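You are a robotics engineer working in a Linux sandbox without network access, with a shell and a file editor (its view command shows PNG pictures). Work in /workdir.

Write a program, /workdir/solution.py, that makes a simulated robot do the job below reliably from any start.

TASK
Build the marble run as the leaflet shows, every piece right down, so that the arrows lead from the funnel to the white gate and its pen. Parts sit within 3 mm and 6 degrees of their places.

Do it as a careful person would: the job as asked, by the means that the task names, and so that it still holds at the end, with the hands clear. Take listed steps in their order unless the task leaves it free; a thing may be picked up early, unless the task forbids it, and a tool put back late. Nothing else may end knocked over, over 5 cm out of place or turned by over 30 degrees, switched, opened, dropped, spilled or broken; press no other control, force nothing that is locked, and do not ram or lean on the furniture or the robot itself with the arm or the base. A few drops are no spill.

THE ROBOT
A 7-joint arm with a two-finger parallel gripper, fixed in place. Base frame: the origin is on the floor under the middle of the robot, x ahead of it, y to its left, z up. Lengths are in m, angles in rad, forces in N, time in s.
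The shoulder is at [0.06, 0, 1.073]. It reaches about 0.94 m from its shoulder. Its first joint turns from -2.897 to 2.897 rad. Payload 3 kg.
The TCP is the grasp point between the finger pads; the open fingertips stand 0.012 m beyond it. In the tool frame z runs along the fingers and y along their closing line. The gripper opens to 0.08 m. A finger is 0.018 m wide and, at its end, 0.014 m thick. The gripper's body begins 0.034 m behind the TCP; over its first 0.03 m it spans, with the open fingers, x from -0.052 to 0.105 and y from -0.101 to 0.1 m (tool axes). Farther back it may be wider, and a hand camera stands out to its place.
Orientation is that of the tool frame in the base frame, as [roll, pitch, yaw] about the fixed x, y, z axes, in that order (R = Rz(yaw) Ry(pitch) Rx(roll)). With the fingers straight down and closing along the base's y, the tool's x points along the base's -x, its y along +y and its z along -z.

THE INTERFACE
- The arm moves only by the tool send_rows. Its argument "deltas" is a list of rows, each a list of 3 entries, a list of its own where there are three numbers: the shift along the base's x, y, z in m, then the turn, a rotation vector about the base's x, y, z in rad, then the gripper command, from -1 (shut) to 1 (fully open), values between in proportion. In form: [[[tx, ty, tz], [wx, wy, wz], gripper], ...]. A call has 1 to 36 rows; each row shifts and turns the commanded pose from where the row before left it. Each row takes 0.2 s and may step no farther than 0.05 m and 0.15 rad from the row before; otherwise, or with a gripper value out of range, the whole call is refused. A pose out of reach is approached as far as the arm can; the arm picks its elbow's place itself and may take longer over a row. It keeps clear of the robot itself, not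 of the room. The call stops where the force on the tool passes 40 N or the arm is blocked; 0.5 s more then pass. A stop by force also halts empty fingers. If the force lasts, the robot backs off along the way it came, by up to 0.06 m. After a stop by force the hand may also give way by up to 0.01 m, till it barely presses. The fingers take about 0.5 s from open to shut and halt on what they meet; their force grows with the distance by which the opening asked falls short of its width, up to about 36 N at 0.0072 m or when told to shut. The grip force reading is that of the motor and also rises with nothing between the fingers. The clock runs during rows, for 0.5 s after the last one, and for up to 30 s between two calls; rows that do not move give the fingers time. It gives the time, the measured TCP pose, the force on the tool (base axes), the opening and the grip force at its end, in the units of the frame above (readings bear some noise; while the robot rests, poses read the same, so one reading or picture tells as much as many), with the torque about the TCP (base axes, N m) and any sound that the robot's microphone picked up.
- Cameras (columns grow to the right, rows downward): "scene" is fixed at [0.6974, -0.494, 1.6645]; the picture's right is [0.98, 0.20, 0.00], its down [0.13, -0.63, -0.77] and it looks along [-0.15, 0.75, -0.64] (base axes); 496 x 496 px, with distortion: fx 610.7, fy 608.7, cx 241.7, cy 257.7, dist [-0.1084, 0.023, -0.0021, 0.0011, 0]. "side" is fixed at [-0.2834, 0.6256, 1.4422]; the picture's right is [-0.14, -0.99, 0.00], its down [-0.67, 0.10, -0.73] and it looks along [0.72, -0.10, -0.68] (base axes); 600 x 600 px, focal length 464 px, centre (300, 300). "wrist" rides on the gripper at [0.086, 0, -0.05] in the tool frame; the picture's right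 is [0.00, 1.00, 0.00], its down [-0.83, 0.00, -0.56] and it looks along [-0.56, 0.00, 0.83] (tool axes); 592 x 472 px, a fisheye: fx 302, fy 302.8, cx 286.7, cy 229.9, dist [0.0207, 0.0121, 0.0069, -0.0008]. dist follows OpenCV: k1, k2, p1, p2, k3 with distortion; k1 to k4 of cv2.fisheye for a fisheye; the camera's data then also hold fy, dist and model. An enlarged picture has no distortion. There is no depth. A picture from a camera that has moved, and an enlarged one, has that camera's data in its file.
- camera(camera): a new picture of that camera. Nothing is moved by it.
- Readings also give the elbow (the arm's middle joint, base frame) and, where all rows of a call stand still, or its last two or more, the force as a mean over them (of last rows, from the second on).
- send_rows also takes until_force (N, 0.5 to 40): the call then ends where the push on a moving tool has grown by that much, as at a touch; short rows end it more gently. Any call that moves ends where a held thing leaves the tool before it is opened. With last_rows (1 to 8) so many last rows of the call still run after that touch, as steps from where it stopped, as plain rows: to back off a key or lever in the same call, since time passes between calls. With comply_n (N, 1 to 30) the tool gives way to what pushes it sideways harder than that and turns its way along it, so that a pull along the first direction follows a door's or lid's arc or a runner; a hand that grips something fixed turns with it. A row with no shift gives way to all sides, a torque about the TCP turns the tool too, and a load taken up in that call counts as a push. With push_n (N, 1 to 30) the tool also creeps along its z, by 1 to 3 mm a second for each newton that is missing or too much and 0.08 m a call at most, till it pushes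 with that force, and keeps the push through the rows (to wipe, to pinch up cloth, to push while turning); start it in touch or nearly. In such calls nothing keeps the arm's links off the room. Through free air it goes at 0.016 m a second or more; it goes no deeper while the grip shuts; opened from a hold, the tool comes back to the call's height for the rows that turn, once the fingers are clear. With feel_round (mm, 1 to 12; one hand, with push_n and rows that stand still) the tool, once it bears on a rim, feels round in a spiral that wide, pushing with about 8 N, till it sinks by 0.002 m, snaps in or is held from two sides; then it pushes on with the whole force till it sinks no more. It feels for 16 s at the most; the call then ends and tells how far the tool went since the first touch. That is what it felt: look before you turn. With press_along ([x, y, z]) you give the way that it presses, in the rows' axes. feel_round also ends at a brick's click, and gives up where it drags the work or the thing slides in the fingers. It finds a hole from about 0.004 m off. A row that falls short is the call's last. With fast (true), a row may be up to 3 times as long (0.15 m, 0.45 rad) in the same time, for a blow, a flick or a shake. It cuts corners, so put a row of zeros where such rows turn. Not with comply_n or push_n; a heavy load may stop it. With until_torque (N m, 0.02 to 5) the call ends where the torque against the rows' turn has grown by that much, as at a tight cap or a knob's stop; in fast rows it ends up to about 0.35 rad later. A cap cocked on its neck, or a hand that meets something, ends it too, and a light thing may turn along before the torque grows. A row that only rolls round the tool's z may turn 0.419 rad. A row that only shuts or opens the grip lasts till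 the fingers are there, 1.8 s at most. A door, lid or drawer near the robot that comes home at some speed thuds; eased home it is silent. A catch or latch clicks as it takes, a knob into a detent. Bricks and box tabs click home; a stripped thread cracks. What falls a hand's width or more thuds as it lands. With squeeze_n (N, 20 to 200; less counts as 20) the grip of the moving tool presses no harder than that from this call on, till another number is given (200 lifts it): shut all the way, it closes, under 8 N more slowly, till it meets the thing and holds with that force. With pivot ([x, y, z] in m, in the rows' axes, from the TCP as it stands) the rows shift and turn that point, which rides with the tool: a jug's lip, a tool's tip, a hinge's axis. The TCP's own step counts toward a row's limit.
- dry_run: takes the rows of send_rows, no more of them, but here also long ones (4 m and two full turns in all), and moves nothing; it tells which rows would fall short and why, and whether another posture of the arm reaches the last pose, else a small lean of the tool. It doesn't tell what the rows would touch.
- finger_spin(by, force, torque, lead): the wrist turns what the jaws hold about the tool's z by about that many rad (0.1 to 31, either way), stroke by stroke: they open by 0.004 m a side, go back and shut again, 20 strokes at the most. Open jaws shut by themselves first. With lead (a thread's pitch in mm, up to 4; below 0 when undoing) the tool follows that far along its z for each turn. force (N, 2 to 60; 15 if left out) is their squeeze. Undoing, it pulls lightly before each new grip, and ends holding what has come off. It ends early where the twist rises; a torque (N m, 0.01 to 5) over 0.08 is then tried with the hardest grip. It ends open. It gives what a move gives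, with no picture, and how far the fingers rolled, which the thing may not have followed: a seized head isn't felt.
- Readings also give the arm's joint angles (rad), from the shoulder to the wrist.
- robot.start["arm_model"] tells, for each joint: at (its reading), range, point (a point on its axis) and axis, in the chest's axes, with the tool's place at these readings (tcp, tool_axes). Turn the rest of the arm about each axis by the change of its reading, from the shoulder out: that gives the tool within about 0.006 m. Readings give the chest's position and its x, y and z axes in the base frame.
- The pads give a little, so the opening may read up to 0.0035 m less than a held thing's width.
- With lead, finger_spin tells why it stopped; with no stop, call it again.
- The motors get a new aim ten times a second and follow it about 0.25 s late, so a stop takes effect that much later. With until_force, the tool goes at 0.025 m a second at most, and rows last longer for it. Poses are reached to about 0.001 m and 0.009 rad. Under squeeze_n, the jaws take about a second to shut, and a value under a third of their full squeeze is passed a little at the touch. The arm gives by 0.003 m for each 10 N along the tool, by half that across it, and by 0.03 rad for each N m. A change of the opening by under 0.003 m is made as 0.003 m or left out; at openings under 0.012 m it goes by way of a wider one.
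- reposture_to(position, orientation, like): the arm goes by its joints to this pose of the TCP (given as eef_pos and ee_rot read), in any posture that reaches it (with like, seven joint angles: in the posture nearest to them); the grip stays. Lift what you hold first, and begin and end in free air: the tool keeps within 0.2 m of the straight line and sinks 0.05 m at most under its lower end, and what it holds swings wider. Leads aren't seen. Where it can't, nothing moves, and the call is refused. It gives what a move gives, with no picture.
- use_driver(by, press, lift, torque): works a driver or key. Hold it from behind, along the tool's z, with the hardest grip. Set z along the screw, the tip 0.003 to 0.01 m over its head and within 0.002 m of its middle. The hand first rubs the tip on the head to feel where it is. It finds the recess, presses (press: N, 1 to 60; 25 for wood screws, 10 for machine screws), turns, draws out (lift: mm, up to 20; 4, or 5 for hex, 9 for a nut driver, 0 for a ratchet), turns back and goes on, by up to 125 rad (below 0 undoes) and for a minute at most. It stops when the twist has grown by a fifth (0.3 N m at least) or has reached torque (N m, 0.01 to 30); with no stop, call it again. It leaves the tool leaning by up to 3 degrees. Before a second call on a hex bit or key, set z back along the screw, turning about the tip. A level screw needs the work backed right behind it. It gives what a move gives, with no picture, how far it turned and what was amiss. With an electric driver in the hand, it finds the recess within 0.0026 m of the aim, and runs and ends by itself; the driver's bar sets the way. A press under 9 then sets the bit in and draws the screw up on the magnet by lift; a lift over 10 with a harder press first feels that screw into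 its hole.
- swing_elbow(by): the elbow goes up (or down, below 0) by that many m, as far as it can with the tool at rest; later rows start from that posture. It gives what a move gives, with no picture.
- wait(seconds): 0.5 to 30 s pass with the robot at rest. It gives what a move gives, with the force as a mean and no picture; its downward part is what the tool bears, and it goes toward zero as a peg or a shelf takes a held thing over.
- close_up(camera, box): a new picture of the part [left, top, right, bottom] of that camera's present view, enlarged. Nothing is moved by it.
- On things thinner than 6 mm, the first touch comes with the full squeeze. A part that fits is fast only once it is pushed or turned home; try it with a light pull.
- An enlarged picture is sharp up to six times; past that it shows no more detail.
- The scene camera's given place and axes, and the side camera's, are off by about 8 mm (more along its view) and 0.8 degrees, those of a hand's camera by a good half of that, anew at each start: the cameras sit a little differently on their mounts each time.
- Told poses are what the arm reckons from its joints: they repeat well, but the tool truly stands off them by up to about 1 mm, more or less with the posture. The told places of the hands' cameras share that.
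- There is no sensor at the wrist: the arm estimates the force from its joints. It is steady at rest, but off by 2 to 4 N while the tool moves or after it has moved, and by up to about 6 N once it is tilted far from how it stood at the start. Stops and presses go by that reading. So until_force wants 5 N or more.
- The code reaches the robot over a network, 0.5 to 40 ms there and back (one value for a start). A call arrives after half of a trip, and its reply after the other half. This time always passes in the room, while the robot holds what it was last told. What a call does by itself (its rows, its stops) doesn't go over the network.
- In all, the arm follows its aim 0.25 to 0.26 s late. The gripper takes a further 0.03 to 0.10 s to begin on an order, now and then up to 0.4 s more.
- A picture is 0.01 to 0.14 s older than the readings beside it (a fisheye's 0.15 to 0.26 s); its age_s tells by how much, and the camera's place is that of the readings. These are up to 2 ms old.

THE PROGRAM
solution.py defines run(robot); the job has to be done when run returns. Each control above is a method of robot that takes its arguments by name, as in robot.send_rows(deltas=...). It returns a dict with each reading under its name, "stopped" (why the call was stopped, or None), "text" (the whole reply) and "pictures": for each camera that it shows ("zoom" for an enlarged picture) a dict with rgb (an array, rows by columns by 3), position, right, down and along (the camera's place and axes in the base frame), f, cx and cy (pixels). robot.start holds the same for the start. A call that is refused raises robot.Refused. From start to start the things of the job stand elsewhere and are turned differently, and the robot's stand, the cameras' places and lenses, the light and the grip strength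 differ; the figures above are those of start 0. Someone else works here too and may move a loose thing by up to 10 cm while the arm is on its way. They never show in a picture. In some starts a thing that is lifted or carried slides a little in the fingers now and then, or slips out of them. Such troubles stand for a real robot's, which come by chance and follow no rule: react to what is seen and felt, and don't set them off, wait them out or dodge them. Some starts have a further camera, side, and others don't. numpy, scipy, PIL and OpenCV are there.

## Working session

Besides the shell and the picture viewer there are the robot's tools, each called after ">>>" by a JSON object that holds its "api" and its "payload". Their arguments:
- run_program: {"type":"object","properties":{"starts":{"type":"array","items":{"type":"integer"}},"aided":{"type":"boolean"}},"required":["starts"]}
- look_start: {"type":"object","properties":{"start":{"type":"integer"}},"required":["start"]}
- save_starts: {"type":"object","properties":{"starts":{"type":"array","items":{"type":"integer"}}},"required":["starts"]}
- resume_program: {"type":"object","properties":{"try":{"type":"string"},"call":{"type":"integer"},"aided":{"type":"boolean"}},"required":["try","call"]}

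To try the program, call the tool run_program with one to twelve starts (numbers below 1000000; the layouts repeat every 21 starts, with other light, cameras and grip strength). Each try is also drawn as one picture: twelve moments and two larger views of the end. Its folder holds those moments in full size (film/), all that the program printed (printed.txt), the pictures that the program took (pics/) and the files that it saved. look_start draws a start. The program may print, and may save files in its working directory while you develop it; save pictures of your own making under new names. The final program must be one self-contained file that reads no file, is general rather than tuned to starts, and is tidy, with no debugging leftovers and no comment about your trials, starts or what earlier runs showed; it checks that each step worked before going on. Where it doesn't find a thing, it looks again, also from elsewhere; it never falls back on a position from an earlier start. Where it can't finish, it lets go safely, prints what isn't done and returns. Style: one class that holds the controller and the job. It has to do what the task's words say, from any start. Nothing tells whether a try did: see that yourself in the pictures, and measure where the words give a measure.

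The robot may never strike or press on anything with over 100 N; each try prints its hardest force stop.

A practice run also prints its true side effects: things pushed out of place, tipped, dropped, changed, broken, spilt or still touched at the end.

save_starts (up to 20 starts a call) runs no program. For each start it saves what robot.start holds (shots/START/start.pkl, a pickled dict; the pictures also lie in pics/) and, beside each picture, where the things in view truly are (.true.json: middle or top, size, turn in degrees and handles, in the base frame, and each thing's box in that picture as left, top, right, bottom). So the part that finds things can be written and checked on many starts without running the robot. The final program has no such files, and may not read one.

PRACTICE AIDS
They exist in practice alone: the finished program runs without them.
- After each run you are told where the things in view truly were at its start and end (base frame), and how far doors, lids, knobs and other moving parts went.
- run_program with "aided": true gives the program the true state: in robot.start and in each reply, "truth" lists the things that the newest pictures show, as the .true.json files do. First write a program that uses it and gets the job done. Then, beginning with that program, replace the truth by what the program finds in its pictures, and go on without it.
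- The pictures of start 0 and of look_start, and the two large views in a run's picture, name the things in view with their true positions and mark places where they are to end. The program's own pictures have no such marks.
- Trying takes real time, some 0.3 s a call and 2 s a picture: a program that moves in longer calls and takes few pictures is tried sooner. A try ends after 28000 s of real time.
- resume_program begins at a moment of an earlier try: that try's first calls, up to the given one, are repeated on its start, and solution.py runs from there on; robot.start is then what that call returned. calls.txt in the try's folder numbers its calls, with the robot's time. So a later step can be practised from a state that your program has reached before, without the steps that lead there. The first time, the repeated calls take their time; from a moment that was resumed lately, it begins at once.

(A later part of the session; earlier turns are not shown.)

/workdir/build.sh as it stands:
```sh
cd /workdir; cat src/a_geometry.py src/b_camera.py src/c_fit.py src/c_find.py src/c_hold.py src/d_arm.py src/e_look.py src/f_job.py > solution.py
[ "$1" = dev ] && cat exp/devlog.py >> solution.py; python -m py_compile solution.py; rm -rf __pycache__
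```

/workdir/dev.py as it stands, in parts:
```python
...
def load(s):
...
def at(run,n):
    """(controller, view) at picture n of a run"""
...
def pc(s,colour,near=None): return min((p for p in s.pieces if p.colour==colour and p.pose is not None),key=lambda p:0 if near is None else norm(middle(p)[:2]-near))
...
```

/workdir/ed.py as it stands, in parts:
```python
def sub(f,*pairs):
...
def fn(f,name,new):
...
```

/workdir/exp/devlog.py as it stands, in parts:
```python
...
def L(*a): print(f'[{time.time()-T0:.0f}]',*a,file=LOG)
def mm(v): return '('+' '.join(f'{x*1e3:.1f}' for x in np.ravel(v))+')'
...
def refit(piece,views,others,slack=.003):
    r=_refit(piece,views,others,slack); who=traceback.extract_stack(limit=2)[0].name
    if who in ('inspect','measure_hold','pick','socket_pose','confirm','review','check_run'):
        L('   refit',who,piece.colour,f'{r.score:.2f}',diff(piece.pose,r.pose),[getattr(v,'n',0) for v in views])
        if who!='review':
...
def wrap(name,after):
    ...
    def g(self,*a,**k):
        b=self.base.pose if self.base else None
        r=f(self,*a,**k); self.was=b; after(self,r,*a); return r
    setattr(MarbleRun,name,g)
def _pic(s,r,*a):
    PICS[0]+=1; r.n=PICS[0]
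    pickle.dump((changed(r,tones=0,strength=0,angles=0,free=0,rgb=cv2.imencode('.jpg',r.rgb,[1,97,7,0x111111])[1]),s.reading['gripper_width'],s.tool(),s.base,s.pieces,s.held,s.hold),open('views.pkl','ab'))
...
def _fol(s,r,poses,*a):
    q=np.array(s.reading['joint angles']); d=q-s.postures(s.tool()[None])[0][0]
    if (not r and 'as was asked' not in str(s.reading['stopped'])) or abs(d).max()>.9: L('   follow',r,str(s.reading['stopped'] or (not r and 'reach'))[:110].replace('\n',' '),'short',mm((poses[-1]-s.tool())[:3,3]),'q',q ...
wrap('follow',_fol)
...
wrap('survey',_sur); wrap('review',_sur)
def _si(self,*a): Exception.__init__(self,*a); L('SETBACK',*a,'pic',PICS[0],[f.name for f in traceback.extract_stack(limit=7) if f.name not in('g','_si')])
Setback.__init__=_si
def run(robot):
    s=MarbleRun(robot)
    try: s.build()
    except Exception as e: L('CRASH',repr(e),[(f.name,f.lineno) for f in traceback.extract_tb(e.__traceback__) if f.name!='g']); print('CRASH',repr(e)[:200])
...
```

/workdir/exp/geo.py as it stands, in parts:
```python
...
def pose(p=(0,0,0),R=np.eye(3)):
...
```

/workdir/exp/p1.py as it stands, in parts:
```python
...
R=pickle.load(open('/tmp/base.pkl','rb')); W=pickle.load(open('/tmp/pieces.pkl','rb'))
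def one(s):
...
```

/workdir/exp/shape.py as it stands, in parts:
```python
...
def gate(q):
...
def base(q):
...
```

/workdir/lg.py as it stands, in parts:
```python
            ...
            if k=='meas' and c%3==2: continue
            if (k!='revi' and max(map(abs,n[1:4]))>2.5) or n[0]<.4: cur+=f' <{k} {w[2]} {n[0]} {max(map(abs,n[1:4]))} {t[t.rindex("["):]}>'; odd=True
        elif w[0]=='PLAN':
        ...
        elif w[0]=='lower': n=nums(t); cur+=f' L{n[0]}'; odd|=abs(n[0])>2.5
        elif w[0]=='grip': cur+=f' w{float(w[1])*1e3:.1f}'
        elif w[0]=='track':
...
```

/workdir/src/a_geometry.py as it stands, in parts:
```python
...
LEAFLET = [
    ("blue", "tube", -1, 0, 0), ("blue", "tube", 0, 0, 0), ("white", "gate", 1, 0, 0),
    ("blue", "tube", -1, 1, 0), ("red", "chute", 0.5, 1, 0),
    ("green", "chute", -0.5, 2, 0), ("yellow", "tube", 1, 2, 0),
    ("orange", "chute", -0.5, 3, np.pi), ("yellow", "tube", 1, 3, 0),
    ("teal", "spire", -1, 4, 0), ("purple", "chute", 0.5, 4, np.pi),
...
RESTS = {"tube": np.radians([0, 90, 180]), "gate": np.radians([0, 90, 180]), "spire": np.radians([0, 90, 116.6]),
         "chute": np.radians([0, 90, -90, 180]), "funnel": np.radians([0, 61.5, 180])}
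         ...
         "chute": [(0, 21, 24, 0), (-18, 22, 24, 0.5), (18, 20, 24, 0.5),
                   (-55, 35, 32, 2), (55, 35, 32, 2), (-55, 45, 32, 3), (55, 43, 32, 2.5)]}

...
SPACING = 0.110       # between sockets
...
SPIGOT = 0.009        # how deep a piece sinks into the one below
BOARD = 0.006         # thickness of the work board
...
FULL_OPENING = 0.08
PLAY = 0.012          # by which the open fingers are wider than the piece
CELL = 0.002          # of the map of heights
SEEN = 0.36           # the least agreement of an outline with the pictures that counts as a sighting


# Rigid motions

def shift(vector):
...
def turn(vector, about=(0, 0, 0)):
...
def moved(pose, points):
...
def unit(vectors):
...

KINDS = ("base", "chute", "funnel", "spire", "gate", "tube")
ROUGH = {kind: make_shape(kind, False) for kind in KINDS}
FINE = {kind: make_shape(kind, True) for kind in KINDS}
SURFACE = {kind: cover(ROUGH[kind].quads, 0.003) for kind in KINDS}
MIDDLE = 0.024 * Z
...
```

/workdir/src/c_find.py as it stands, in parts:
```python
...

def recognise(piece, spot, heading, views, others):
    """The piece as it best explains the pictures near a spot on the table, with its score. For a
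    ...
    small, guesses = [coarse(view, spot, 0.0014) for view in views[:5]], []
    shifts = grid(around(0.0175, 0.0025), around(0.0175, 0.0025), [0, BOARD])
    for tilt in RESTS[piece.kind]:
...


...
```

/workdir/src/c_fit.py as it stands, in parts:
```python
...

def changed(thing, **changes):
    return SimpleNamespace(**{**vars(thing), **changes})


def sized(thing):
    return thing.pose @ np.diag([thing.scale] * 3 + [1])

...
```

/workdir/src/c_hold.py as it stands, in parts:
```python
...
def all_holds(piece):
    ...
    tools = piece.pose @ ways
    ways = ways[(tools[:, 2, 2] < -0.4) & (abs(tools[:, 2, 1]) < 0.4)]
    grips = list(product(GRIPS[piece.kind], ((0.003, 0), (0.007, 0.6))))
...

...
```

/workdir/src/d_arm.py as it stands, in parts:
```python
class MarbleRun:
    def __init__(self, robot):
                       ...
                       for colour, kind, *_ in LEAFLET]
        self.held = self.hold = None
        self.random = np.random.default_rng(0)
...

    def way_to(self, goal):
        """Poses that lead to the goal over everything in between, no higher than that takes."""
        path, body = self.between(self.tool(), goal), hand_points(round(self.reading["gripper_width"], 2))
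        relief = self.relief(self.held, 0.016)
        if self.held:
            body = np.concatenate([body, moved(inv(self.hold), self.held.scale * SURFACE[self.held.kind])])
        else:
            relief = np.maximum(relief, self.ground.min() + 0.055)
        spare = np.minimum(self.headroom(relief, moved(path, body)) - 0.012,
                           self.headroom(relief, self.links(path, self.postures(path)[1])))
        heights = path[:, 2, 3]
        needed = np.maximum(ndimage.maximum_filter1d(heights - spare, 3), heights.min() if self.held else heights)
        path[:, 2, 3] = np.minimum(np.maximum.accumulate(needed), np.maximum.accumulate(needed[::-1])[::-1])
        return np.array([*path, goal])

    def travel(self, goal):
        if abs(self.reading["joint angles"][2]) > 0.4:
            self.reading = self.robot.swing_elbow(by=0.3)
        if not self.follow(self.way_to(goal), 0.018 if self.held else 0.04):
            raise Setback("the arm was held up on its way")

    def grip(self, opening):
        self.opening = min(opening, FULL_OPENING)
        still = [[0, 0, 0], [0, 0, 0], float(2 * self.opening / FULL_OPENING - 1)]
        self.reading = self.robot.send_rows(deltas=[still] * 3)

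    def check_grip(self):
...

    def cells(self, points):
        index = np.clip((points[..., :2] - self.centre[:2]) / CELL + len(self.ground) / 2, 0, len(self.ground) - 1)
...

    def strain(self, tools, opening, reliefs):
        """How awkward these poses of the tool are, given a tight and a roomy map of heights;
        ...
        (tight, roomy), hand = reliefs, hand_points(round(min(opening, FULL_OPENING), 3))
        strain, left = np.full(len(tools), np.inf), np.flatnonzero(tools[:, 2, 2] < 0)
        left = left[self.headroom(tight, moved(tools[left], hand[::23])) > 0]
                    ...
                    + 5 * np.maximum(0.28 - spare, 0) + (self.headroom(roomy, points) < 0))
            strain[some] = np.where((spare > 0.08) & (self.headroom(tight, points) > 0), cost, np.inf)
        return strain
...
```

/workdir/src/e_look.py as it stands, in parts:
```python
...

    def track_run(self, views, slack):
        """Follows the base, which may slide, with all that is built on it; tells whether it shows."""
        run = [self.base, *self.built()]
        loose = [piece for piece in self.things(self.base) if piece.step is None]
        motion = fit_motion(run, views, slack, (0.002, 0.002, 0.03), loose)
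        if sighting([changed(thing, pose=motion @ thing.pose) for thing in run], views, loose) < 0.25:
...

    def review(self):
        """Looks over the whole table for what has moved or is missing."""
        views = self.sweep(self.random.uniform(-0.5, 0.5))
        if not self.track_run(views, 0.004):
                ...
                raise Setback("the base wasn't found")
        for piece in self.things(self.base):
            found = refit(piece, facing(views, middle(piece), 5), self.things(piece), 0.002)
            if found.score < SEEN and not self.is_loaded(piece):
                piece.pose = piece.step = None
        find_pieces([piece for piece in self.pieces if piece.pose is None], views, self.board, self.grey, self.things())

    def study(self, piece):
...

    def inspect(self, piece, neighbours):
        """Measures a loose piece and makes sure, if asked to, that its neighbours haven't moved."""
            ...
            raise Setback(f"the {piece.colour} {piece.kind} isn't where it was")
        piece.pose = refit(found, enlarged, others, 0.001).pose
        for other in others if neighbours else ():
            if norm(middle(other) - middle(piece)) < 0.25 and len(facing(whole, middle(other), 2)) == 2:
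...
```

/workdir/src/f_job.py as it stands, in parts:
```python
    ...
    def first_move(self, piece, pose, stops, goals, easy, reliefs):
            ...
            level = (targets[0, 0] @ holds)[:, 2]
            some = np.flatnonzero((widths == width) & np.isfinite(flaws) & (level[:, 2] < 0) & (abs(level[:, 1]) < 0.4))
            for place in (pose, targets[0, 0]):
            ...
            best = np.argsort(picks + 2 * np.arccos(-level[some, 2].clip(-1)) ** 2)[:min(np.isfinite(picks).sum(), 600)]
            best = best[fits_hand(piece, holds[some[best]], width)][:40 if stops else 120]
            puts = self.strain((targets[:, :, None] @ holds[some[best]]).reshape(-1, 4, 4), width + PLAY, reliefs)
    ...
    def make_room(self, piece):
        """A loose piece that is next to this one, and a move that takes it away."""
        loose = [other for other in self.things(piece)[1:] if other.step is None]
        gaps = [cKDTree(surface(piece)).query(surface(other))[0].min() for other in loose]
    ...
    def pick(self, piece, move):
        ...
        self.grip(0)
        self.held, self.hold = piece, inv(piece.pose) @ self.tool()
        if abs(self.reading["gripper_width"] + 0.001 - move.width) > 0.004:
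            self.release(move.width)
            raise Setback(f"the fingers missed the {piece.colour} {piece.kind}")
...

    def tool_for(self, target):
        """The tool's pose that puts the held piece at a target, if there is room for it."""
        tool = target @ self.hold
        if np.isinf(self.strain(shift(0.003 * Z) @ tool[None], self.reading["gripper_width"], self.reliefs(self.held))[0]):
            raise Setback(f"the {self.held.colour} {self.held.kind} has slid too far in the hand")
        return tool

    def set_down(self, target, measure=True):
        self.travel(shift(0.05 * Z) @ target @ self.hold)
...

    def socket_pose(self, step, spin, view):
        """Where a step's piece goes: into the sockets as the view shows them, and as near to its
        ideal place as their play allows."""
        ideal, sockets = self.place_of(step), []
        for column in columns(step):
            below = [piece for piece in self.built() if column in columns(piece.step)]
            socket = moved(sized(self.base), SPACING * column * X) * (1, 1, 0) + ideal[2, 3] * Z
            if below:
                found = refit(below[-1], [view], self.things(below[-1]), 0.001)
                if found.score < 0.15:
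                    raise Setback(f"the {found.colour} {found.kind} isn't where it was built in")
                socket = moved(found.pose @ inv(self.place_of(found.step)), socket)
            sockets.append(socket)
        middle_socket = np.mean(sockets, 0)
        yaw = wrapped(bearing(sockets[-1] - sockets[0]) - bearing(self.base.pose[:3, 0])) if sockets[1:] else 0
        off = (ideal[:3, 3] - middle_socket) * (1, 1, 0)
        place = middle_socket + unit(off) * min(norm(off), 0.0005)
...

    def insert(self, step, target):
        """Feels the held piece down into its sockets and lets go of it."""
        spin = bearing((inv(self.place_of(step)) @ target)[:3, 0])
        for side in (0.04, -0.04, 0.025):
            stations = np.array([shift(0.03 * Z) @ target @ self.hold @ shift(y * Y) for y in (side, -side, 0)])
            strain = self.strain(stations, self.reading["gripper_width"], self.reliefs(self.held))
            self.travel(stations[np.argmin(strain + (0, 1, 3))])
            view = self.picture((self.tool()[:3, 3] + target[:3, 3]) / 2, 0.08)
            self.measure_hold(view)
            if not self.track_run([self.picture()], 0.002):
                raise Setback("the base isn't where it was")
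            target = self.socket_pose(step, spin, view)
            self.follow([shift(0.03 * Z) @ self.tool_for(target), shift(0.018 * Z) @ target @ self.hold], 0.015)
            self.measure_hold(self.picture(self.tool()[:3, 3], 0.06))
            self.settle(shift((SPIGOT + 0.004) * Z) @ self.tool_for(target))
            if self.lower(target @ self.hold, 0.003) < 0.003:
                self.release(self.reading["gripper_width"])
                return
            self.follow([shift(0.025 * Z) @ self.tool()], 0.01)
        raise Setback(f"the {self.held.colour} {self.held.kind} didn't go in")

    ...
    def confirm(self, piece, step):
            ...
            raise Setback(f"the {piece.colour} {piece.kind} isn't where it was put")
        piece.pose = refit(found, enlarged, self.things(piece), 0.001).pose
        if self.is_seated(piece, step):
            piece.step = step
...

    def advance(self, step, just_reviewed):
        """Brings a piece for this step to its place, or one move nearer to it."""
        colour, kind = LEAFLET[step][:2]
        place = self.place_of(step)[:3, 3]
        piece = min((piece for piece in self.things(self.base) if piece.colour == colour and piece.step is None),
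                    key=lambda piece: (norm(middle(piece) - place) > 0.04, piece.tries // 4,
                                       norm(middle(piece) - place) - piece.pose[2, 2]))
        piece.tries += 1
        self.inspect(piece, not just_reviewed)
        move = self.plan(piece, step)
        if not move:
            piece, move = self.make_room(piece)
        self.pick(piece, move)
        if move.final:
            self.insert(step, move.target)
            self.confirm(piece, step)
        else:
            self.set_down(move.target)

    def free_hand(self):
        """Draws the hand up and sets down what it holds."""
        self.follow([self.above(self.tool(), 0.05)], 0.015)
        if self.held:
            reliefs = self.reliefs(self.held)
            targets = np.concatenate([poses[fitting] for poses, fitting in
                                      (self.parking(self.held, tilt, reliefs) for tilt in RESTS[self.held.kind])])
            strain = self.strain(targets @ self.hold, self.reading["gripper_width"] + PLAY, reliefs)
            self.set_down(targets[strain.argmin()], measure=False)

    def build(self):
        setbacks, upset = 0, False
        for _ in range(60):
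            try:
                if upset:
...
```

```bash
cd /workdir && python - <<'E'
from ed import *
sub('a_geometry.py','''KINDS = ("base"''','''def window_of(gate):
    """The gate's shape with none but the strokes round its window."""
    points = gate.strokes.mean(0)
    keep = (abs(points[:, 2] - 0.024) < 0.0115) & (abs(bearing(points) + np.pi / 2) < np.radians(38))
    return changed(gate, strokes=gate.strokes[:, keep], one=gate.one[keep], other=gate.other[keep], sharp=gate.sharp[keep])


KINDS = ("base"''',
'''SURFACE = {kind''','''WINDOW = {**FINE, "gate": window_of(FINE["gate"])}
SURFACE = {kind''',
'''# Rigid motions
''','''def changed(thing, **changes):
    return SimpleNamespace(**{**vars(thing), **changes})


# Rigid motions
''')
fn('c_fit.py','changed','')
fn('c_fit.py','agreement','''
def agreement(things, views, shifts=np.zeros((1, 3)), others=(), shapes=FINE, doubt=30):
    """How well the outline runs along the pictures' edges (up to 1), for each shift of the things.
    An outline of which fewer pixels show than the doubt counts for little."""
    total, length, centre = np.zeros(len(shifts)), doubt, np.mean([middle(thing) for thing in things], 0)
    for view in views:
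        pixels, normals, lengths = draw(view, outline(things, view.pose[:3, 3], others, shapes))
        slides = (project(view, centre + shifts) - project(view, centre)).astype(np.float32)
        found = sample(view.angles, pixels.astype(np.float32) + slides[:, None]).reshape(len(shifts), -1)
        total += found @ (lengths * [np.cos(2 * bearing(normals)), np.sin(2 * bearing(normals))]).T.ravel()
        length += lengths.sum()
    return total / length
''')
sub('c_find.py','''def recognise(''','''def find_window(gate, views, others):
    """The gate, spun so that its window lies where the pictures show it."""
    return max((spun(gate, spin) for spin in circle(120)),
               key=lambda guess: agreement([guess], views, others=others, shapes=WINDOW, doubt=150)[0])


def recognise(''',
"around(0.0175, 0.0025), [0, BOARD])","around(0.0175, 0.0025), [0, BOARD, 2 * BOARD])")
fn('c_hold.py','fits_hand','''
def fits_hand(piece, holds, width, poses):
    """With which holds only the pads touch the piece, and the fingers can rise from it at these poses."""
    points, fits = moved(inv(holds), piece.scale * SURFACE[piece.kind][::5]), np.ones(len(holds), bool)
    ups = [unit((pose @ holds)[:, None, 2, :3] * (1, 0, 1)) for pose in poses]
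    swept = np.concatenate([points] + [points - rise * up for up in ups for rise in (0.012, 0.024)], 1)
    for index, block in enumerate(hand_blocks(width + 0.007)):
        low, high, near = block.min((0, 1)) - 0.003, block.max((0, 1)) + 0.003, swept if index < 6 else points
        fits &= ~((near > low) & (near < high)).all(2).any(1)
    return fits
''')
sub('a_geometry.py',"(-55, 45, 32, 3), (55, 43, 32, 2.5)","(-55, 46, 32, 3), (55, 44, 32, 2.5)")
fn('d_arm.py','way_to','''
    def way_to(self, goal):
        """Poses that lead to above the goal, over everything in between and no higher than that takes."""
        path, body = self.between(self.tool(), goal), hand_points(round(self.reading["gripper_width"], 2))
        relief = self.relief(self.held, 0.016)
        if self.held:
            body = np.concatenate([body, moved(inv(self.hold), self.held.scale * SURFACE[self.held.kind])])
        if not self.held or self.missing():
            relief = np.maximum(relief, self.ground.min() + 0.055)
        spare = np.minimum(self.headroom(relief, moved(path, body)) - 0.014,
                           self.headroom(self.relief(self.held, 0.04), self.links(path, self.postures(path)[1])))
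        heights = path[:, 2, 3]
        needed = np.maximum(ndimage.maximum_filter1d(heights - spare, 3), heights.min() if self.held else heights)
        path[:, 2, 3] = np.minimum(np.maximum.accumulate(needed), np.maximum.accumulate(needed[::-1])[::-1])
        return path
''')
fn('d_arm.py','travel','''
    def travel(self, goal):
        """Goes to a pose anywhere over the table, and brings the elbow back up if it has strayed."""
        step = 0.018 if self.held else 0.04
        if self.follow(self.way_to(goal), step):
            if self.postures(self.tool()[None])[1][0, 3, 2] - self.reading["elbow"][2] > 0.012:
                self.reading = self.robot.swing_elbow(by=0.3)
            if self.follow([goal], step):
                return
        raise Setback("the arm was held up on its way")
''')
sub('d_arm.py',"np.flatnonzero(tools[:, 2, 2] < 0)","np.flatnonzero(-tools[:, 2, 2] > np.cos(MOST_LEAN))",
'''    def cells(self''','''    def missing(self):
        return [piece for piece in self.pieces if piece.pose is None]

    def cells(self''')
sub('a_geometry.py','''CELL = 0.002 ''','''MOST_LEAN = 1.1       # of the fingers from straight down
CELL = 0.002 ''')
sub('c_hold.py',"(tools[:, 2, 2] < -0.4)","(-tools[:, 2, 2] > np.cos(MOST_LEAN))")
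fn('e_look.py','sweep','''
    def sweep(self, twist, thorough=False):
        """Views along the board's far side and back along its near side."""
        span, count, distance = (1.35, 6, 0.27) if thorough else (1.1, 4, 0.33)
        yaw, stations = bearing(self.board.pose[:3, 0]) + twist, np.linspace(-span, span, count) * self.board.half[1]
        far = [(0.11 * X + y * Y, yaw + 2.7 + 1.5 * y, 0.5) for y in stations]
        near = [(-0.05 * X - y * Y, yaw, 0.25) for y in stations]
        return [self.glance(moved(self.board.pose, point), yaw, tilt, distance) for point, yaw, tilt in far + near]
''')
sub('e_look.py',"views = self.sweep(self.random.uniform(-0.5, 0.5))","views = self.sweep(self.random.uniform(-0.5, 0.5), thorough)",
"def review(self):","def review(self, thorough):",
'''        for piece in self.things(self.base):
            found = refit(piece, facing(views, middle(piece), 5), self.things(piece), 0.002)
            if found.score < SEEN and not self.is_loaded(piece):
                piece.pose = piece.step = None
        find_pieces([piece for piece in self.pieces if piece.pose is None], views, self.board, self.grey, self.things())
''','''        for piece in self.built()[::-1] + self.loose():
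            if not self.is_loaded(piece):
                if refit(piece, facing(views, middle(piece), 5), self.things(piece), 0.002).score < 0.8 * SEEN:
                    piece.pose = piece.step = None
        find_pieces(self.missing(), views, self.board, self.grey, self.things())
''',
'''    def track_run(''','''    def loose(self):
        return [piece for piece in self.things(self.base) if piece.step is None]

    def track_run(''',
'''        run = [self.base, *self.built()]
        loose = [piece for piece in self.things(self.base) if piece.step is None]
''','''        run, loose = [self.base, *self.built()], self.loose()
''',
'''    def inspect(self''','''    def refine(self, piece, found, views):
        """Gives a piece its exact pose. A gate is looked at again until its window has been faced."""
        others = self.things(piece)
        for _ in range(3):
            found = refit(find_window(found, views, others) if piece.kind == "gate" else found, views, others, 0.001)
            surprise, piece.pose = norm(turn_between(piece.pose, found.pose)), found.pose
            if piece.kind != "gate" or surprise < 0.3 or piece.pose[2, 2] < 0.9:
                return
            views = views[-2:] + self.study(piece)[1]

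    def inspect(self''',
"        piece.pose = refit(found, enlarged, others, 0.001).pose\n","        self.refine(piece, found, enlarged)\n")
sub('f_job.py',"(level[:, 2] < 0) &","(-level[:, 2] > np.cos(MOST_LEAN)) &",
"fits_hand(piece, holds[some[best]], width)","fits_hand(piece, holds[some[best]], width, (pose, targets[0, 0]))",
"        piece.pose = refit(found, enlarged, self.things(piece), 0.001).pose\n","        self.refine(piece, found, enlarged)\n",
"loose = [other for other in self.things(piece)[1:] if other.step is None]","loose = [other for other in self.loose() if other is not piece]")
fn('f_job.py','tool_for','''
    def tool_for(self, target):
        """The tool's pose that puts the held piece at a target, if there is room for it."""
        tool, relief = target @ self.hold, self.relief(self.held, CELL) - 0.003
        if np.isinf(self.strain(tool[None], self.reading["gripper_width"], (relief, relief), 0.0)[0]):
            raise Setback(f"the {self.held.colour} {self.held.kind} has slid too far in the hand")
        return tool
''')
sub('d_arm.py',"def strain(self, tools, opening, reliefs):","def strain(self, tools, opening, reliefs, reserve=0.08):","(spare > 0.08)","(spare > reserve)",
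"np.cos(MOST_LEAN))","np.cos(MOST_LEAN - reserve))")
sub('a_geometry.py',"MOST_LEAN = 1.1 ","MOST_LEAN = 1.15")
fn('f_job.py','set_down','''
    def set_down(self, target):
        self.travel(shift(0.035 * Z) @ target @ self.hold)
        self.measure_hold(self.picture(self.tool()[:3, 3], 0.06))
        tool = self.tool_for(target)
        self.settle(shift(0.02 * Z) @ tool)
        self.lower(tool, 0.005)
        self.release()
''')
fn('f_job.py','release','''
    def release(self):
        self.held.pose, self.held = self.tool() @ inv(self.hold), None
        self.grip(self.reading["gripper_width"] + PLAY)
        self.follow([self.above(self.tool(), 0.045)], 0.015)
''')
sub('f_job.py',"self.release(move.width)","self.release()")
fn('f_job.py','socket_pose','''
    def socket_pose(self, step, spin, view):
        """Where a step's piece goes: into the sockets, measured anew where the view shows them,
        and as near to its ideal place as their play allows."""
        ideal, sockets = self.place_of(step), []
        for column in columns(step):
            below = [self.base, *(piece for piece in self.built() if column in columns(piece.step))][-1]
            planned = below.pose if below is self.base else self.place_of(below.step)
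            found = refit(below, [view], self.things(below), 0.001)
            socket = moved(sized(self.base), SPACING * column * X) * (1, 1, 0) + ideal[2, 3] * Z
            sockets.append(moved((found if found.score > 0.5 else below).pose @ inv(planned), socket))
        centre = np.mean(sockets, 0)
        yaw = wrapped(bearing(sockets[-1] - sockets[0]) - bearing(self.base.pose[:3, 0])) if sockets[1:] else 0
        off = (ideal[:3, 3] - centre) * (1, 1, 0)
        return shift(centre + unit(off) * min(norm(off), 0.0005) - ideal[:3, 3]) @ ideal @ turn((yaw + spin) * Z)
''')
fn('f_job.py','insert','''
    def insert(self, step, target):
        """Feels the held piece down into its sockets, and lets go once it bears at the right height."""
        spin = bearing((inv(self.place_of(step)) @ target)[:3, 0])
        for side in (0.04, -0.04, 0.025):
            stations = np.array([shift(0.03 * Z) @ target @ self.hold @ shift(y * Y) for y in (side, -side, 0)])
            strain = self.strain(stations, self.reading["gripper_width"], self.reliefs(self.held))
            self.travel(stations[np.argmin(strain + (0, 1, 3))] if np.isfinite(strain).any() else stations[-1])
            view = self.picture((self.tool()[:3, 3] + target[:3, 3]) / 2, 0.08)
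            self.measure_hold(view)
            target = self.socket_pose(step, spin, view)
            self.follow([shift(0.03 * Z) @ self.tool_for(target), shift(0.018 * Z) @ target @ self.hold], 0.015)
            self.measure_hold(self.picture(self.tool()[:3, 3], 0.06))
            self.settle(shift((SPIGOT + 0.004) * Z) @ self.tool_for(target))
            if abs(self.lower(target @ self.hold, 0.005)) < 0.0035:
                self.release()
                return
            self.follow([shift(0.03 * Z) @ target @ self.hold], 0.01)
        raise Setback(f"the {self.held.colour} {self.held.kind} didn't go in")
''')
fn('f_job.py','advance','''
    def advance(self, step, just_reviewed):
        """Brings a piece for this step to its place, or one move nearer to it."""
        (colour, kind), place = LEAFLET[step][:2], self.place_of(step)[:3, 3]
        choice = [piece for piece in self.loose() if piece.colour == colour]
        if not choice:
            raise Setback(f"no {colour} {kind} was found")
        piece = min(choice, key=lambda piece: (norm(middle(piece) - place) > 0.04, piece.tries // 4,
                                               norm(middle(piece) - place) - piece.pose[2, 2]))
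        piece.tries += 1
        self.inspect(piece, not just_reviewed)
        if self.is_seated(piece, step):
            piece.step = step
            return
        move = self.plan(piece, step)
        if not move:
            piece, move = self.make_room(piece)
        self.pick(piece, move)
        if move.final:
            self.insert(step, move.target)
            self.confirm(piece, step)
        else:
            self.set_down(move.target)
''')
fn('f_job.py','free_hand','''
    def free_hand(self):
        """Draws the hand up, and lowers what it holds onto a free part of the board."""
        self.follow([self.above(self.tool(), 0.03)], 0.015)
        if self.held:
            reliefs = self.reliefs(self.held)
            parkings = [self.parking(self.held, tilt, reliefs) for tilt in RESTS[self.held.kind]]
            tools = np.concatenate([poses[fitting] for poses, fitting in parkings]) @ self.hold
            strain = self.strain(tools, self.reading["gripper_width"] + PLAY, reliefs)
            tool = tools[strain.argmin()] if np.isfinite(strain).any() else self.picked_at
            self.travel(shift(0.035 * Z) @ tool)
            self.lower(tool, 0.005)
            self.release()
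''')
sub('f_job.py',"self.held, self.hold = piece, inv(piece.pose) @ self.tool()","self.held, self.hold, self.picked_at = piece, inv(piece.pose) @ self.tool(), self.tool()")
sub('d_arm.py',"self.held = self.hold = None","self.held = self.hold = self.picked_at = None")
fn('f_job.py','build','''
    def steps_left(self):
        return sorted(set(range(len(LEAFLET))) - {piece.step for piece in self.pieces})

    def check_run(self):
        """Looks once more at the topmost pieces, which are in place only if all below them are."""
        for piece in self.built()[:-1]:
            if not self.is_loaded(piece):
                step, piece.step = piece.step, None
                self.confirm(piece, step)

    def build(self):
        setbacks = 0    # in a row
        for _ in range(70):
            try:
                if setbacks:
                    self.free_hand()
                if not self.base:
                    self.survey(0.3 * setbacks)
                    if self.missing():
                        self.review(thorough=True)
                elif setbacks:
                    self.review(thorough=setbacks > 1 and bool(self.missing()))
                if self.steps_left():
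                    self.advance(self.steps_left()[0], just_reviewed=setbacks > 0)
                if not self.steps_left():
                    self.check_run()
                setbacks = 0
            except (Setback, self.robot.Refused) as setback:
                print(f"Setback: {setback}.")
                setbacks += 1
            if setbacks > 6 or not self.steps_left():
                break
        self.finish()

    def finish(self):
        """Leaves the hand empty and clear, and tells what isn't done."""
        try:
            self.free_hand()
        except (Setback, self.robot.Refused):
            self.held = None
            self.lower(shift((self.ground.min() - self.tool()[2, 3]) * Z) @ self.tool())
            self.grip(FULL_OPENING)
            self.follow([self.above(self.tool(), 0.1)])
        for colour, kind, _, storey, _ in (LEAFLET[step] for step in self.steps_left()):
            print(f"Not done: the {colour} {kind} of storey {storey + 1}.")
''')
sub('f_job.py','''        for colour, kind, _, storey, _ in (LEAFLET[step] for step in self.steps_left()):
            print(f"Not done: the {colour} {kind} of storey {storey + 1}.")
''','''        left = ", ".join(" ".join(LEAFLET[step][:2]) for step in self.steps_left())
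        print(f"Not built in: {left}." if left else "The marble run is built.")
''')
s=open('exp/devlog.py').read()
s=s.replace("or abs(d).max()>.9:","or abs(d).max()>1.5:")
s=s.replace("[f.name for f in traceback.extract_stack(limit=7) if f.name not in('g','_si')]","'>'.join([f.name for f in traceback.extract_stack() if f.name not in('g','_si')][-3:])")
s=s.replace("    s=MarbleRun(robot)\n","""    class R:
        def __getattr__(_,n): return getattr(robot,n)
        def swing_elbow(_,by):
            a=s.reading; r=robot.swing_elbow(by=by); m=s.postures(s.tool()[None])[1][0,3]
            L('    swing',a['joint angles'][1:3],r['joint angles'][1:3],mm(a['elbow']-m),mm(r['elbow']-m),mm(np.array(r['eef_pos'])-a['eef_pos'])); return r
    s=MarbleRun(R())
""").replace("'check_run')","'refine')")
open('exp/devlog.py','w').write(s)
s=open('lg.py').read()
s=s.replace("        elif w[0]=='grip'","        elif w[0]=='swing': lo['swings']=lo.get('swings',0)+1\n        elif w[0]=='grip'").replace("or n[0]<.4:","or (n[0]<.4 and k!='sock'):")
open('lg.py','w').write(s)
E
sh build.sh dev; cat exp/p1.py; cat tools_truth.py; ls runs/011_start1 | grep -v '^v[0-9]'; python - <<'E'
exec(open('/workdir/dev.py').read())
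s,v=at('011_start15',83); p=pc(s,'red'); t=time.time(); m=s.plan(p,4); print(m.hold,m.final,time.time()-t)
r=pickle.load(open('runs/011_start15/state017.pkl','rb'))['reading']; print(r['elbow'], s.chain(np.array([r['joint angles']]))[1][0])
s,v=at('011_start4',58); p=pc(s,'blue',(0.167,.371)); t=time.time(); m=s.plan(p,3); print(m.hold,m.final,m.target,time.time()-t)
E
```

```text
# offline planning on the surveyed layouts
exec(open('/workdir/dev.py').read())
R=pickle.load(open('/tmp/base.pkl','rb')); W=pickle.load(open('/tmp/pieces.pkl','rb'))
def one(s):
    st=pickle.load(open(f'/workdir/shots/{s}/start.pkl','rb')); m=MarbleRun(SimpleNamespace(start=st)); m.reading=dict(st)
    M,P,m.board,m.base=R[s]; m.pieces=W[s]; m.map_room(P); out=[]
    for p in m.pieces: p.step=None; p.tries=0
    def travel(g):
        sp=m.postures(m.way_to(g))[2].min()
        if sp<0: out.append(f'!way{sp:.2f}')
        m.reading.update(eef_pos=g[:3,3],ee_rot=Rotation.from_matrix(g[:3,:3]).as_euler('xyz'))
    m.travel=travel; m.picture=lambda *a:None; t0=time.time(); m.sweep()
    for k in range(13):
        place=m.place_of(k)[:3,3]
        p=min((p for p in m.pieces if p.colour==LEAFLET[k][0] and p.step is None),key=lambda p:norm(middle(p)-place)-p.pose[2,2])
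        for n in range(4):
            m.study(p); t=time.time(); mv=m.plan(p,k); t=time.time()-t
            if not mv: out.append(f'{p.colour} NONE {t:.0f}s;'); break
            le=[round(np.degrees(norm(lean_and_yaw(x@mv.hold)[0])*np.sign((x@mv.hold)[2,0]))) for x in (p.pose,mv.target)]
            if not mv.final or max(np.abs(le))>12: out.append(f"{p.colour}{'' if mv.final else ' park%.0f'%np.degrees(np.arccos(mv.target[2,2]))} {le} {(mv.hold[[0,2],3]*1e3).round().astype(int)} {t:.0f}s;")
            m.reading['gripper_width']=mv.width; travel(shift(.04*Z)@p.pose@mv.hold); m.held,m.hold=p,mv.hold; travel(shift(.04*Z)@mv.target@mv.hold); m.held=None
            p.pose=mv.target
            if mv.final: break
        p.pose=m.place_of(k); p.step=k; m.study(p)
    print(s,f'{time.time()-t0:.0f}s',*out,flush=True)
from multiprocessing import Pool
Pool(2).map(one,[int(a) for a in sys.argv[1:]] or sorted(W),1)
import json,glob
def truth(s):
    out={}
    for f in glob.glob(f'/workdir/shots/{s}/pics/*.true.json'):
        for x in json.load(open(f))['things']:
            out[(x['name'],tuple(x['centre']))]=x
    return list(out.values())
calls.txt
film
film.png
log.txt
pics
printed.txt
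solution.py
state017.pkl
state092.pkl
state107.pkl
state120.pkl
state216.pkl
views.pkl
[[-0.    -1.     0.     0.058]
 [-0.707  0.     0.707 -0.002]
 [-0.707  0.    -0.707  0.049]
 [ 0.     0.     0.     1.   ]] False 1.0140142440795898
[0.163, 0.0991, 1.3661] [[0.06  0.    1.073]
 [0.06  0.    1.073]
 [0.109 0.04  1.383]
 [0.164 0.1   1.366]
 [0.344 0.307 1.086]
 [0.344 0.307 1.086]
 [0.405 0.383 0.987]]
[[-0.028 -0.997  0.076 -0.   ]
 [ 0.341 -0.081 -0.937  0.003]
 [ 0.94   0.     0.342  0.032]
 [ 0.     0.     0.     1.   ]] False [[ 0.381  0.031  0.924  0.202]
 [ 0.921  0.075 -0.383  0.449]
 [-0.081  0.997  0.     0.769]
 [ 0.     0.     0.     1.   ]] 1.7922468185424805
```

>>> {"api": "run_program", "payload": {"starts": [4,15,5,13,2,9]}}

```text
start 4: the program ran to its end; ended at 120 s after 73 calls; force stops 0; side effects: marble tube2 is still touched; picture: runs/012_start4/film.png
truly, at the start (base frame, m): marble run base middle [0.435, 0.35, 0.762], turned -48.0 degrees; blue marble tube middle [0.167, 0.371, 0.762], turned 129.0 degrees; blue marble tube middle [0.317, 0.586, 0.774], turned 82.0 degrees; white marble gate middle [0.432, 0.163, 0.774], turned -151.0 degrees; blue marble tube middle [0.199, 0.472, 0.774], turned 151.0 degrees; red marble chute middle [0.699, 0.243, 0.772], turned -138.0 degrees; green marble chute middle [0.361, 0.646, 0.774], turned 135.0 degrees; yellow marble tube middle [0.468, 0.068, 0.769], turned -94.0 degrees; orange marble chute middle [0.18, 0.573, 0.774], turned -148.0 degrees; yellow marble tube middle [0.776, 0.076, 0.769], turned -6.0 degrees; purple marble chute middle [0.554, 0.426, 0.774], turned 125.0 degrees; teal marble spire middle [0.284, 0.228, 0.759], turned -160.0 degrees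; yellow marble tube middle [0.677, 0.076, 0.774], turned 69.0 degrees; pink marble funnel middle [0.585, 0.165, 0.773], turned -43.0 degrees
truly, at the end (base frame, m): marble run base middle [0.435, 0.35, 0.762], turned -48.0 degrees; blue marble tube middle [0.167, 0.371, 0.762], turned 129.0 degrees; blue marble tube middle [0.379, 0.41, 0.815], turned 121.0 degrees; white marble gate middle [0.432, 0.163, 0.774], turned -151.0 degrees; blue marble tube middle [0.199, 0.472, 0.774], turned 151.0 degrees; red marble chute middle [0.699, 0.243, 0.772], turned -138.0 degrees; green marble chute middle [0.361, 0.646, 0.774], turned 135.0 degrees; yellow marble tube middle [0.468, 0.068, 0.769], turned -94.0 degrees; orange marble chute middle [0.18, 0.573, 0.774], turned -148.0 degrees; yellow marble tube middle [0.776, 0.076, 0.769], turned -6.0 degrees; purple marble chute middle [0.554, 0.426, 0.774], turned 125.0 degrees; teal marble spire middle [0.284, 0.228, 0.759], turned -160.0 degrees; yellow marble tube middle [0.677, 0.076, 0.774], turned 69.0 degrees; pink marble funnel middle [0.585, 0.165, 0.773], turned -43.0 degrees; blue work board middle [0.44, 0.355, 0.749], turned -48.0 degrees; marble run leaflet middle [0.512, 0.728, 0.879], turned -39.0 degrees
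CRASH AttributeError("'types.SimpleNamespace' object has no attribute 'colour'")

start 15: the program ran to its end; ended at 187 s after 110 calls; force stops 0; side effects: marble tube2 is still touched; picture: runs/012_start15/film.png
truly, at the start (base frame, m): marble run base middle [0.374, 0.354, 0.763], turned -41.0 degrees; blue marble tube middle [0.04, 0.49, 0.776], turned -73.0 degrees; blue marble tube middle [0.182, 0.538, 0.776], turned 83.0 degrees; white marble gate middle [0.509, 0.119, 0.776], turned 55.0 degrees; blue marble tube middle [0.155, 0.389, 0.776], turned -16.0 degrees; red marble chute middle [0.69, 0.022, 0.763], turned -135.0 degrees; green marble chute middle [0.293, 0.609, 0.776], turned -45.0 degrees; yellow marble tube middle [0.378, 0.18, 0.776], turned 46.0 degrees; orange marble chute middle [0.244, 0.561, 0.776], turned -45.0 degrees; yellow marble tube middle [0.492, 0.054, 0.776], turned -41.0 degrees; purple marble chute middle [0.519, 0.229, 0.776], turned -140.0 degrees; teal marble spire middle [0.195, 0.344, 0.778], turned 92.0 degrees; yellow marble tube middle [0.703, 0.311, 0.763], turned 139.0 degrees; pink marble funnel middle [0.589, 0.144, 0.775], turned -59.0 degrees; blue work board middle [0.4, 0.342, 0.749], turned -45.0 degrees
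truly, at the end (base frame, m): marble run base middle [0.374, 0.354, 0.763], turned -41.0 degrees; blue marble tube middle [0.04, 0.49, 0.776], turned -73.0 degrees; blue marble tube middle [0.268, 0.463, 0.819], turned 57.0 degrees; white marble gate middle [0.509, 0.119, 0.776], turned 55.0 degrees; blue marble tube middle [0.155, 0.389, 0.776], turned -16.0 degrees; red marble chute middle [0.69, 0.022, 0.763], turned -135.0 degrees; green marble chute middle [0.293, 0.609, 0.776], turned -45.0 degrees; yellow marble tube middle [0.378, 0.18, 0.776], turned 46.0 degrees; orange marble chute middle [0.244, 0.561, 0.776], turned -45.0 degrees; yellow marble tube middle [0.492, 0.054, 0.776], turned -41.0 degrees; purple marble chute middle [0.519, 0.229, 0.776], turned -140.0 degrees; teal marble spire middle [0.195, 0.344, 0.778], turned 92.0 degrees; yellow marble tube middle [0.703, 0.311, 0.763], turned 139.0 degrees; pink marble funnel middle [0.589, 0.144, 0.775], turned -59.0 degrees; blue work board middle [0.4, 0.342, 0.749], turned -45.0 degrees; marble run leaflet middle [0.513, 0.755, 0.879], turned -53.0 degrees
Setback: the blue tube isn't where it was.
CRASH AttributeError("'types.SimpleNamespace' object has no attribute 'colour'")

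start 5: the program ran to its end; ended at 176 s after 107 calls; force stops 0; side effects: marble tube4 is still touched; picture: runs/012_start5/film.png
truly, at the start (base frame, m): marble run base middle [0.482, 0.397, 0.75], turned -45.0 degrees; blue marble tube middle [0.171, 0.644, 0.757], turned -70.0 degrees; blue marble tube middle [0.245, 0.575, 0.763], turned -91.0 degrees; white marble gate middle [0.495, 0.116, 0.75], turned 140.0 degrees; blue marble tube middle [0.318, 0.413, 0.763], turned -137.0 degrees; red marble chute middle [0.766, 0.386, 0.761], turned 17.0 degrees; green marble chute middle [0.429, 0.644, 0.763], turned -49.0 degrees; yellow marble tube middle [0.761, 0.022, 0.757], turned 91.0 degrees; orange marble chute middle [0.287, 0.507, 0.763], turned -136.0 degrees; yellow marble tube middle [0.429, 0.187, 0.75], turned -40.0 degrees; purple marble chute middle [0.756, 0.193, 0.761], turned 139.0 degrees; teal marble spire middle [0.162, 0.53, 0.765], turned 19.0 degrees; yellow marble tube middle [0.661, 0.412, 0.763], turned 5.0 degrees; pink marble funnel middle [0.671, 0.175, 0.762], turned -45.0 degrees; blue work board middle [0.487, 0.402, 0.737], turned -45.0 degrees
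truly, at the end (base frame, m): marble run base middle [0.482, 0.397, 0.75], turned -45.0 degrees; blue marble tube middle [0.171, 0.644, 0.757], turned -70.0 degrees; blue marble tube middle [0.245, 0.575, 0.763], turned -91.0 degrees; white marble gate middle [0.495, 0.116, 0.75], turned 140.0 degrees; blue marble tube middle [0.424, 0.537, 0.804], turned -169.0 degrees; red marble chute middle [0.766, 0.386, 0.761], turned 17.0 degrees; green marble chute middle [0.429, 0.644, 0.763], turned -49.0 degrees; yellow marble tube middle [0.761, 0.022, 0.757], turned 91.0 degrees; orange marble chute middle [0.287, 0.507, 0.763], turned -136.0 degrees; yellow marble tube middle [0.429, 0.187, 0.75], turned -40.0 degrees; purple marble chute middle [0.756, 0.193, 0.761], turned 139.0 degrees; teal marble spire middle [0.162, 0.53, 0.765], turned 19.0 degrees; yellow marble tube middle [0.661, 0.412, 0.763], turned 5.0 degrees; pink marble funnel middle [0.671, 0.175, 0.762], turned -45.0 degrees; blue work board middle [0.487, 0.402, 0.737], turned -45.0 degrees; marble run leaflet middle [0.504, 0.836, 0.867], turned -50.0 degrees
Setback: the blue tube isn't where it was.
CRASH AttributeError("'types.SimpleNamespace' object has no attribute 'colour'")

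start 13: the program ran to its end; ended at 127 s after 73 calls; force stops 0; side effects: marble tube2 is still touched; picture: runs/012_start13/film.png
truly, at the start (base frame, m): marble run base middle [0.435, 0.368, 0.764], turned -45.0 degrees; blue marble tube middle [0.108, 0.509, 0.777], turned 128.0 degrees; blue marble tube middle [0.242, 0.495, 0.777], turned 53.0 degrees; white marble gate middle [0.392, 0.144, 0.765], turned 136.0 degrees; blue marble tube middle [0.235, 0.389, 0.777], turned -26.0 degrees; red marble chute middle [0.628, 0.373, 0.777], turned -29.0 degrees; green marble chute middle [0.341, 0.632, 0.777], turned -45.0 degrees; yellow marble tube middle [0.47, 0.077, 0.765], turned -53.0 degrees; orange marble chute middle [0.293, 0.584, 0.777], turned -45.0 degrees; yellow marble tube middle [0.626, -0.018, 0.771], turned 84.0 degrees; purple marble chute middle [0.732, 0.259, 0.774], turned -156.0 degrees; teal marble spire middle [0.137, 0.668, 0.761], turned -130.0 degrees; yellow marble tube middle [0.601, 0.221, 0.777], turned -108.0 degrees; pink marble funnel middle [0.616, 0.15, 0.776], turned -45.0 degrees
truly, at the end (base frame, m): marble run base middle [0.435, 0.368, 0.764], turned -45.0 degrees; blue marble tube middle [0.108, 0.509, 0.777], turned 128.0 degrees; blue marble tube middle [0.369, 0.425, 0.817], turned 1.0 degrees; white marble gate middle [0.392, 0.144, 0.765], turned 136.0 degrees; blue marble tube middle [0.235, 0.389, 0.777], turned -26.0 degrees; red marble chute middle [0.628, 0.373, 0.777], turned -29.0 degrees; green marble chute middle [0.341, 0.632, 0.777], turned -45.0 degrees; yellow marble tube middle [0.47, 0.077, 0.765], turned -53.0 degrees; orange marble chute middle [0.293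, 0.584, 0.777], turned -45.0 degrees; yellow marble tube middle [0.626, -0.018, 0.771], turned 84.0 degrees; purple marble chute middle [0.732, 0.259, 0.774], turned -156.0 degrees; teal marble spire middle [0.137, 0.668, 0.761], turned -130.0 degrees; yellow marble tube middle [0.601, 0.221, 0.777], turned -108.0 degrees; pink marble funnel middle [0.616, 0.15, 0.776], turned -45.0 degrees; blue work board middle [0.44, 0.373, 0.752], turned -45.0 degrees; marble run leaflet middle [0.483, 0.811, 0.882], turned -50.0 degrees
CRASH AttributeError("'types.SimpleNamespace' object has no attribute 'colour'")

start 2: the program ran to its end; ended at 123 s after 73 calls; force stops 0; side effects: marble tube2 is still touched; picture: runs/012_start2/film.png
truly, at the start (base frame, m): marble run base middle [0.54, -0.116, 0.764], turned -90.0 degrees; blue marble tube middle [0.408, 0.25, 0.776], turned -134.0 degrees; blue marble tube middle [0.508, 0.181, 0.776], turned -54.0 degrees; white marble gate middle [0.432, -0.354, 0.776], turned 136.0 degrees; blue marble tube middle [0.419, 0.186, 0.776], turned 127.0 degrees; red marble chute middle [0.638, -0.176, 0.776], turned -92.0 degrees; green marble chute middle [0.654, 0.151, 0.776], turned -90.0 degrees; yellow marble tube middle [0.408, -0.553, 0.77], turned -73.0 degrees; orange marble chute middle [0.587, 0.151, 0.776], turned -90.0 degrees; yellow marble tube middle [0.549, -0.576, 0.77], turned 80.0 degrees; purple marble chute middle [0.658, -0.375, 0.776], turned -133.0 degrees; teal marble spire middle [0.436, -0.152, 0.778], turned 163.0 degrees; yellow marble tube middle [0.589, -0.546, 0.763], turned -4.0 degrees; pink marble funnel middle [0.512, -0.406, 0.775], turned 158.0 degrees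; blue work board middle [0.547, -0.116, 0.751], turned -90.0 degrees
truly, at the end (base frame, m): marble run base middle [0.54, -0.116, 0.764], turned -90.0 degrees; blue marble tube middle [0.408, 0.25, 0.776], turned -134.0 degrees; blue marble tube middle [0.542, -0.044, 0.816], turned -79.0 degrees; white marble gate middle [0.432, -0.354, 0.776], turned 136.0 degrees; blue marble tube middle [0.419, 0.186, 0.776], turned 127.0 degrees; red marble chute middle [0.638, -0.176, 0.776], turned -92.0 degrees; green marble chute middle [0.654, 0.151, 0.776], turned -90.0 degrees; yellow marble tube middle [0.408, -0.553, 0.77], turned -73.0 degrees; orange marble chute middle [0.587, 0.151, 0.776], turned -90.0 degrees; yellow marble tube middle [0.549, -0.576, 0.77], turned 80.0 degrees; purple marble chute middle [0.658, -0.375, 0.776], turned -133.0 degrees; teal marble spire middle [0.436, -0.152, 0.778], turned 163.0 degrees; yellow marble tube middle [0.589, -0.546, 0.763], turned -4.0 degrees; pink marble funnel middle [0.512, -0.406, 0.775], turned 158.0 degrees; blue work board middle [0.547, -0.116, 0.751], turned -90.0 degrees; marble run leaflet middle [0.865, 0.21, 0.881], turned -89.0 degrees
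CRASH AttributeError("'types.SimpleNamespace' object has no attribute 'colour'")

start 9: the program ran to its end; ended at 124 s after 70 calls; force stops 0; side effects: marble tube1 is still touched; picture: runs/012_start9/film.png
truly, at the start (base frame, m): marble run base middle [0.466, 0.333, 0.758], turned -52.0 degrees; blue marble tube middle [0.344, 0.3, 0.771], turned 78.0 degrees; blue marble tube middle [0.265, 0.627, 0.771], turned -175.0 degrees; white marble gate middle [0.482, 0.144, 0.771], turned 4.0 degrees; blue marble tube middle [0.198, 0.476, 0.771], turned -21.0 degrees; red marble chute middle [0.693, 0.295, 0.771], turned -49.0 degrees; green marble chute middle [0.4, 0.606, 0.771], turned -52.0 degrees; yellow marble tube middle [0.513, 0.051, 0.771], turned 36.0 degrees; orange marble chute middle [0.309, 0.549, 0.771], turned 29.0 degrees; yellow marble tube middle [0.578, -0.094, 0.758], turned 85.0 degrees; purple marble chute middle [0.782, 0.155, 0.769], turned -133.0 degrees; teal marble spire middle [0.295, 0.755, 0.755], turned -2.0 degrees; yellow marble tube middle [0.695, -0.019, 0.758], turned 33.0 degrees; pink marble funnel middle [0.623, 0.097, 0.77], turned -52.0 degrees; blue work board middle [0.471, 0.337, 0.745], turned -52.0 degrees
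truly, at the end (base frame, m): marble run base middle [0.466, 0.333, 0.758], turned -52.0 degrees; blue marble tube middle [0.407, 0.482, 0.813], turned 74.0 degrees; blue marble tube middle [0.265, 0.627, 0.771], turned -175.0 degrees; white marble gate middle [0.482, 0.144, 0.771], turned 4.0 degrees; blue marble tube middle [0.198, 0.476, 0.771], turned -21.0 degrees; red marble chute middle [0.693, 0.295, 0.771], turned -49.0 degrees; green marble chute middle [0.4, 0.606, 0.771], turned -52.0 degrees; yellow marble tube middle [0.513, 0.051, 0.771], turned 36.0 degrees; orange marble chute middle [0.309, 0.549, 0.771], turned 29.0 degrees; yellow marble tube middle [0.578, -0.094, 0.758], turned 85.0 degrees; purple marble chute middle [0.782, 0.155, 0.769], turned -133.0 degrees; teal marble spire middle [0.295, 0.755, 0.755], turned -2.0 degrees; yellow marble tube middle [0.695, -0.019, 0.758], turned 33.0 degrees; pink marble funnel middle [0.623, 0.097, 0.77], turned -52.0 degrees; blue work board middle [0.471, 0.337, 0.745], turned -52.0 degrees; marble run leaflet middle [0.572, 0.708, 0.874], turned -51.0 degrees
CRASH AttributeError("'types.SimpleNamespace' object has no attribute 'colour'")
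```

```bash
cd /workdir && python - <<'E'
s=open('exp/devlog.py').read()
s=s.replace("who,piece.colour,","who,getattr(piece,'colour','base'),")
s=s.replace("r=f(self,*a,**k); self.was=b; after(self,r,*a); return r","""r=f(self,*a,**k); self.was=b
        try: after(self,r,*a)
        except Exception as e: L('LOGBUG',name,repr(e))
        return r""")
open('exp/devlog.py','w').write(s)
E
sh build.sh dev
```

```text
(no output)
```

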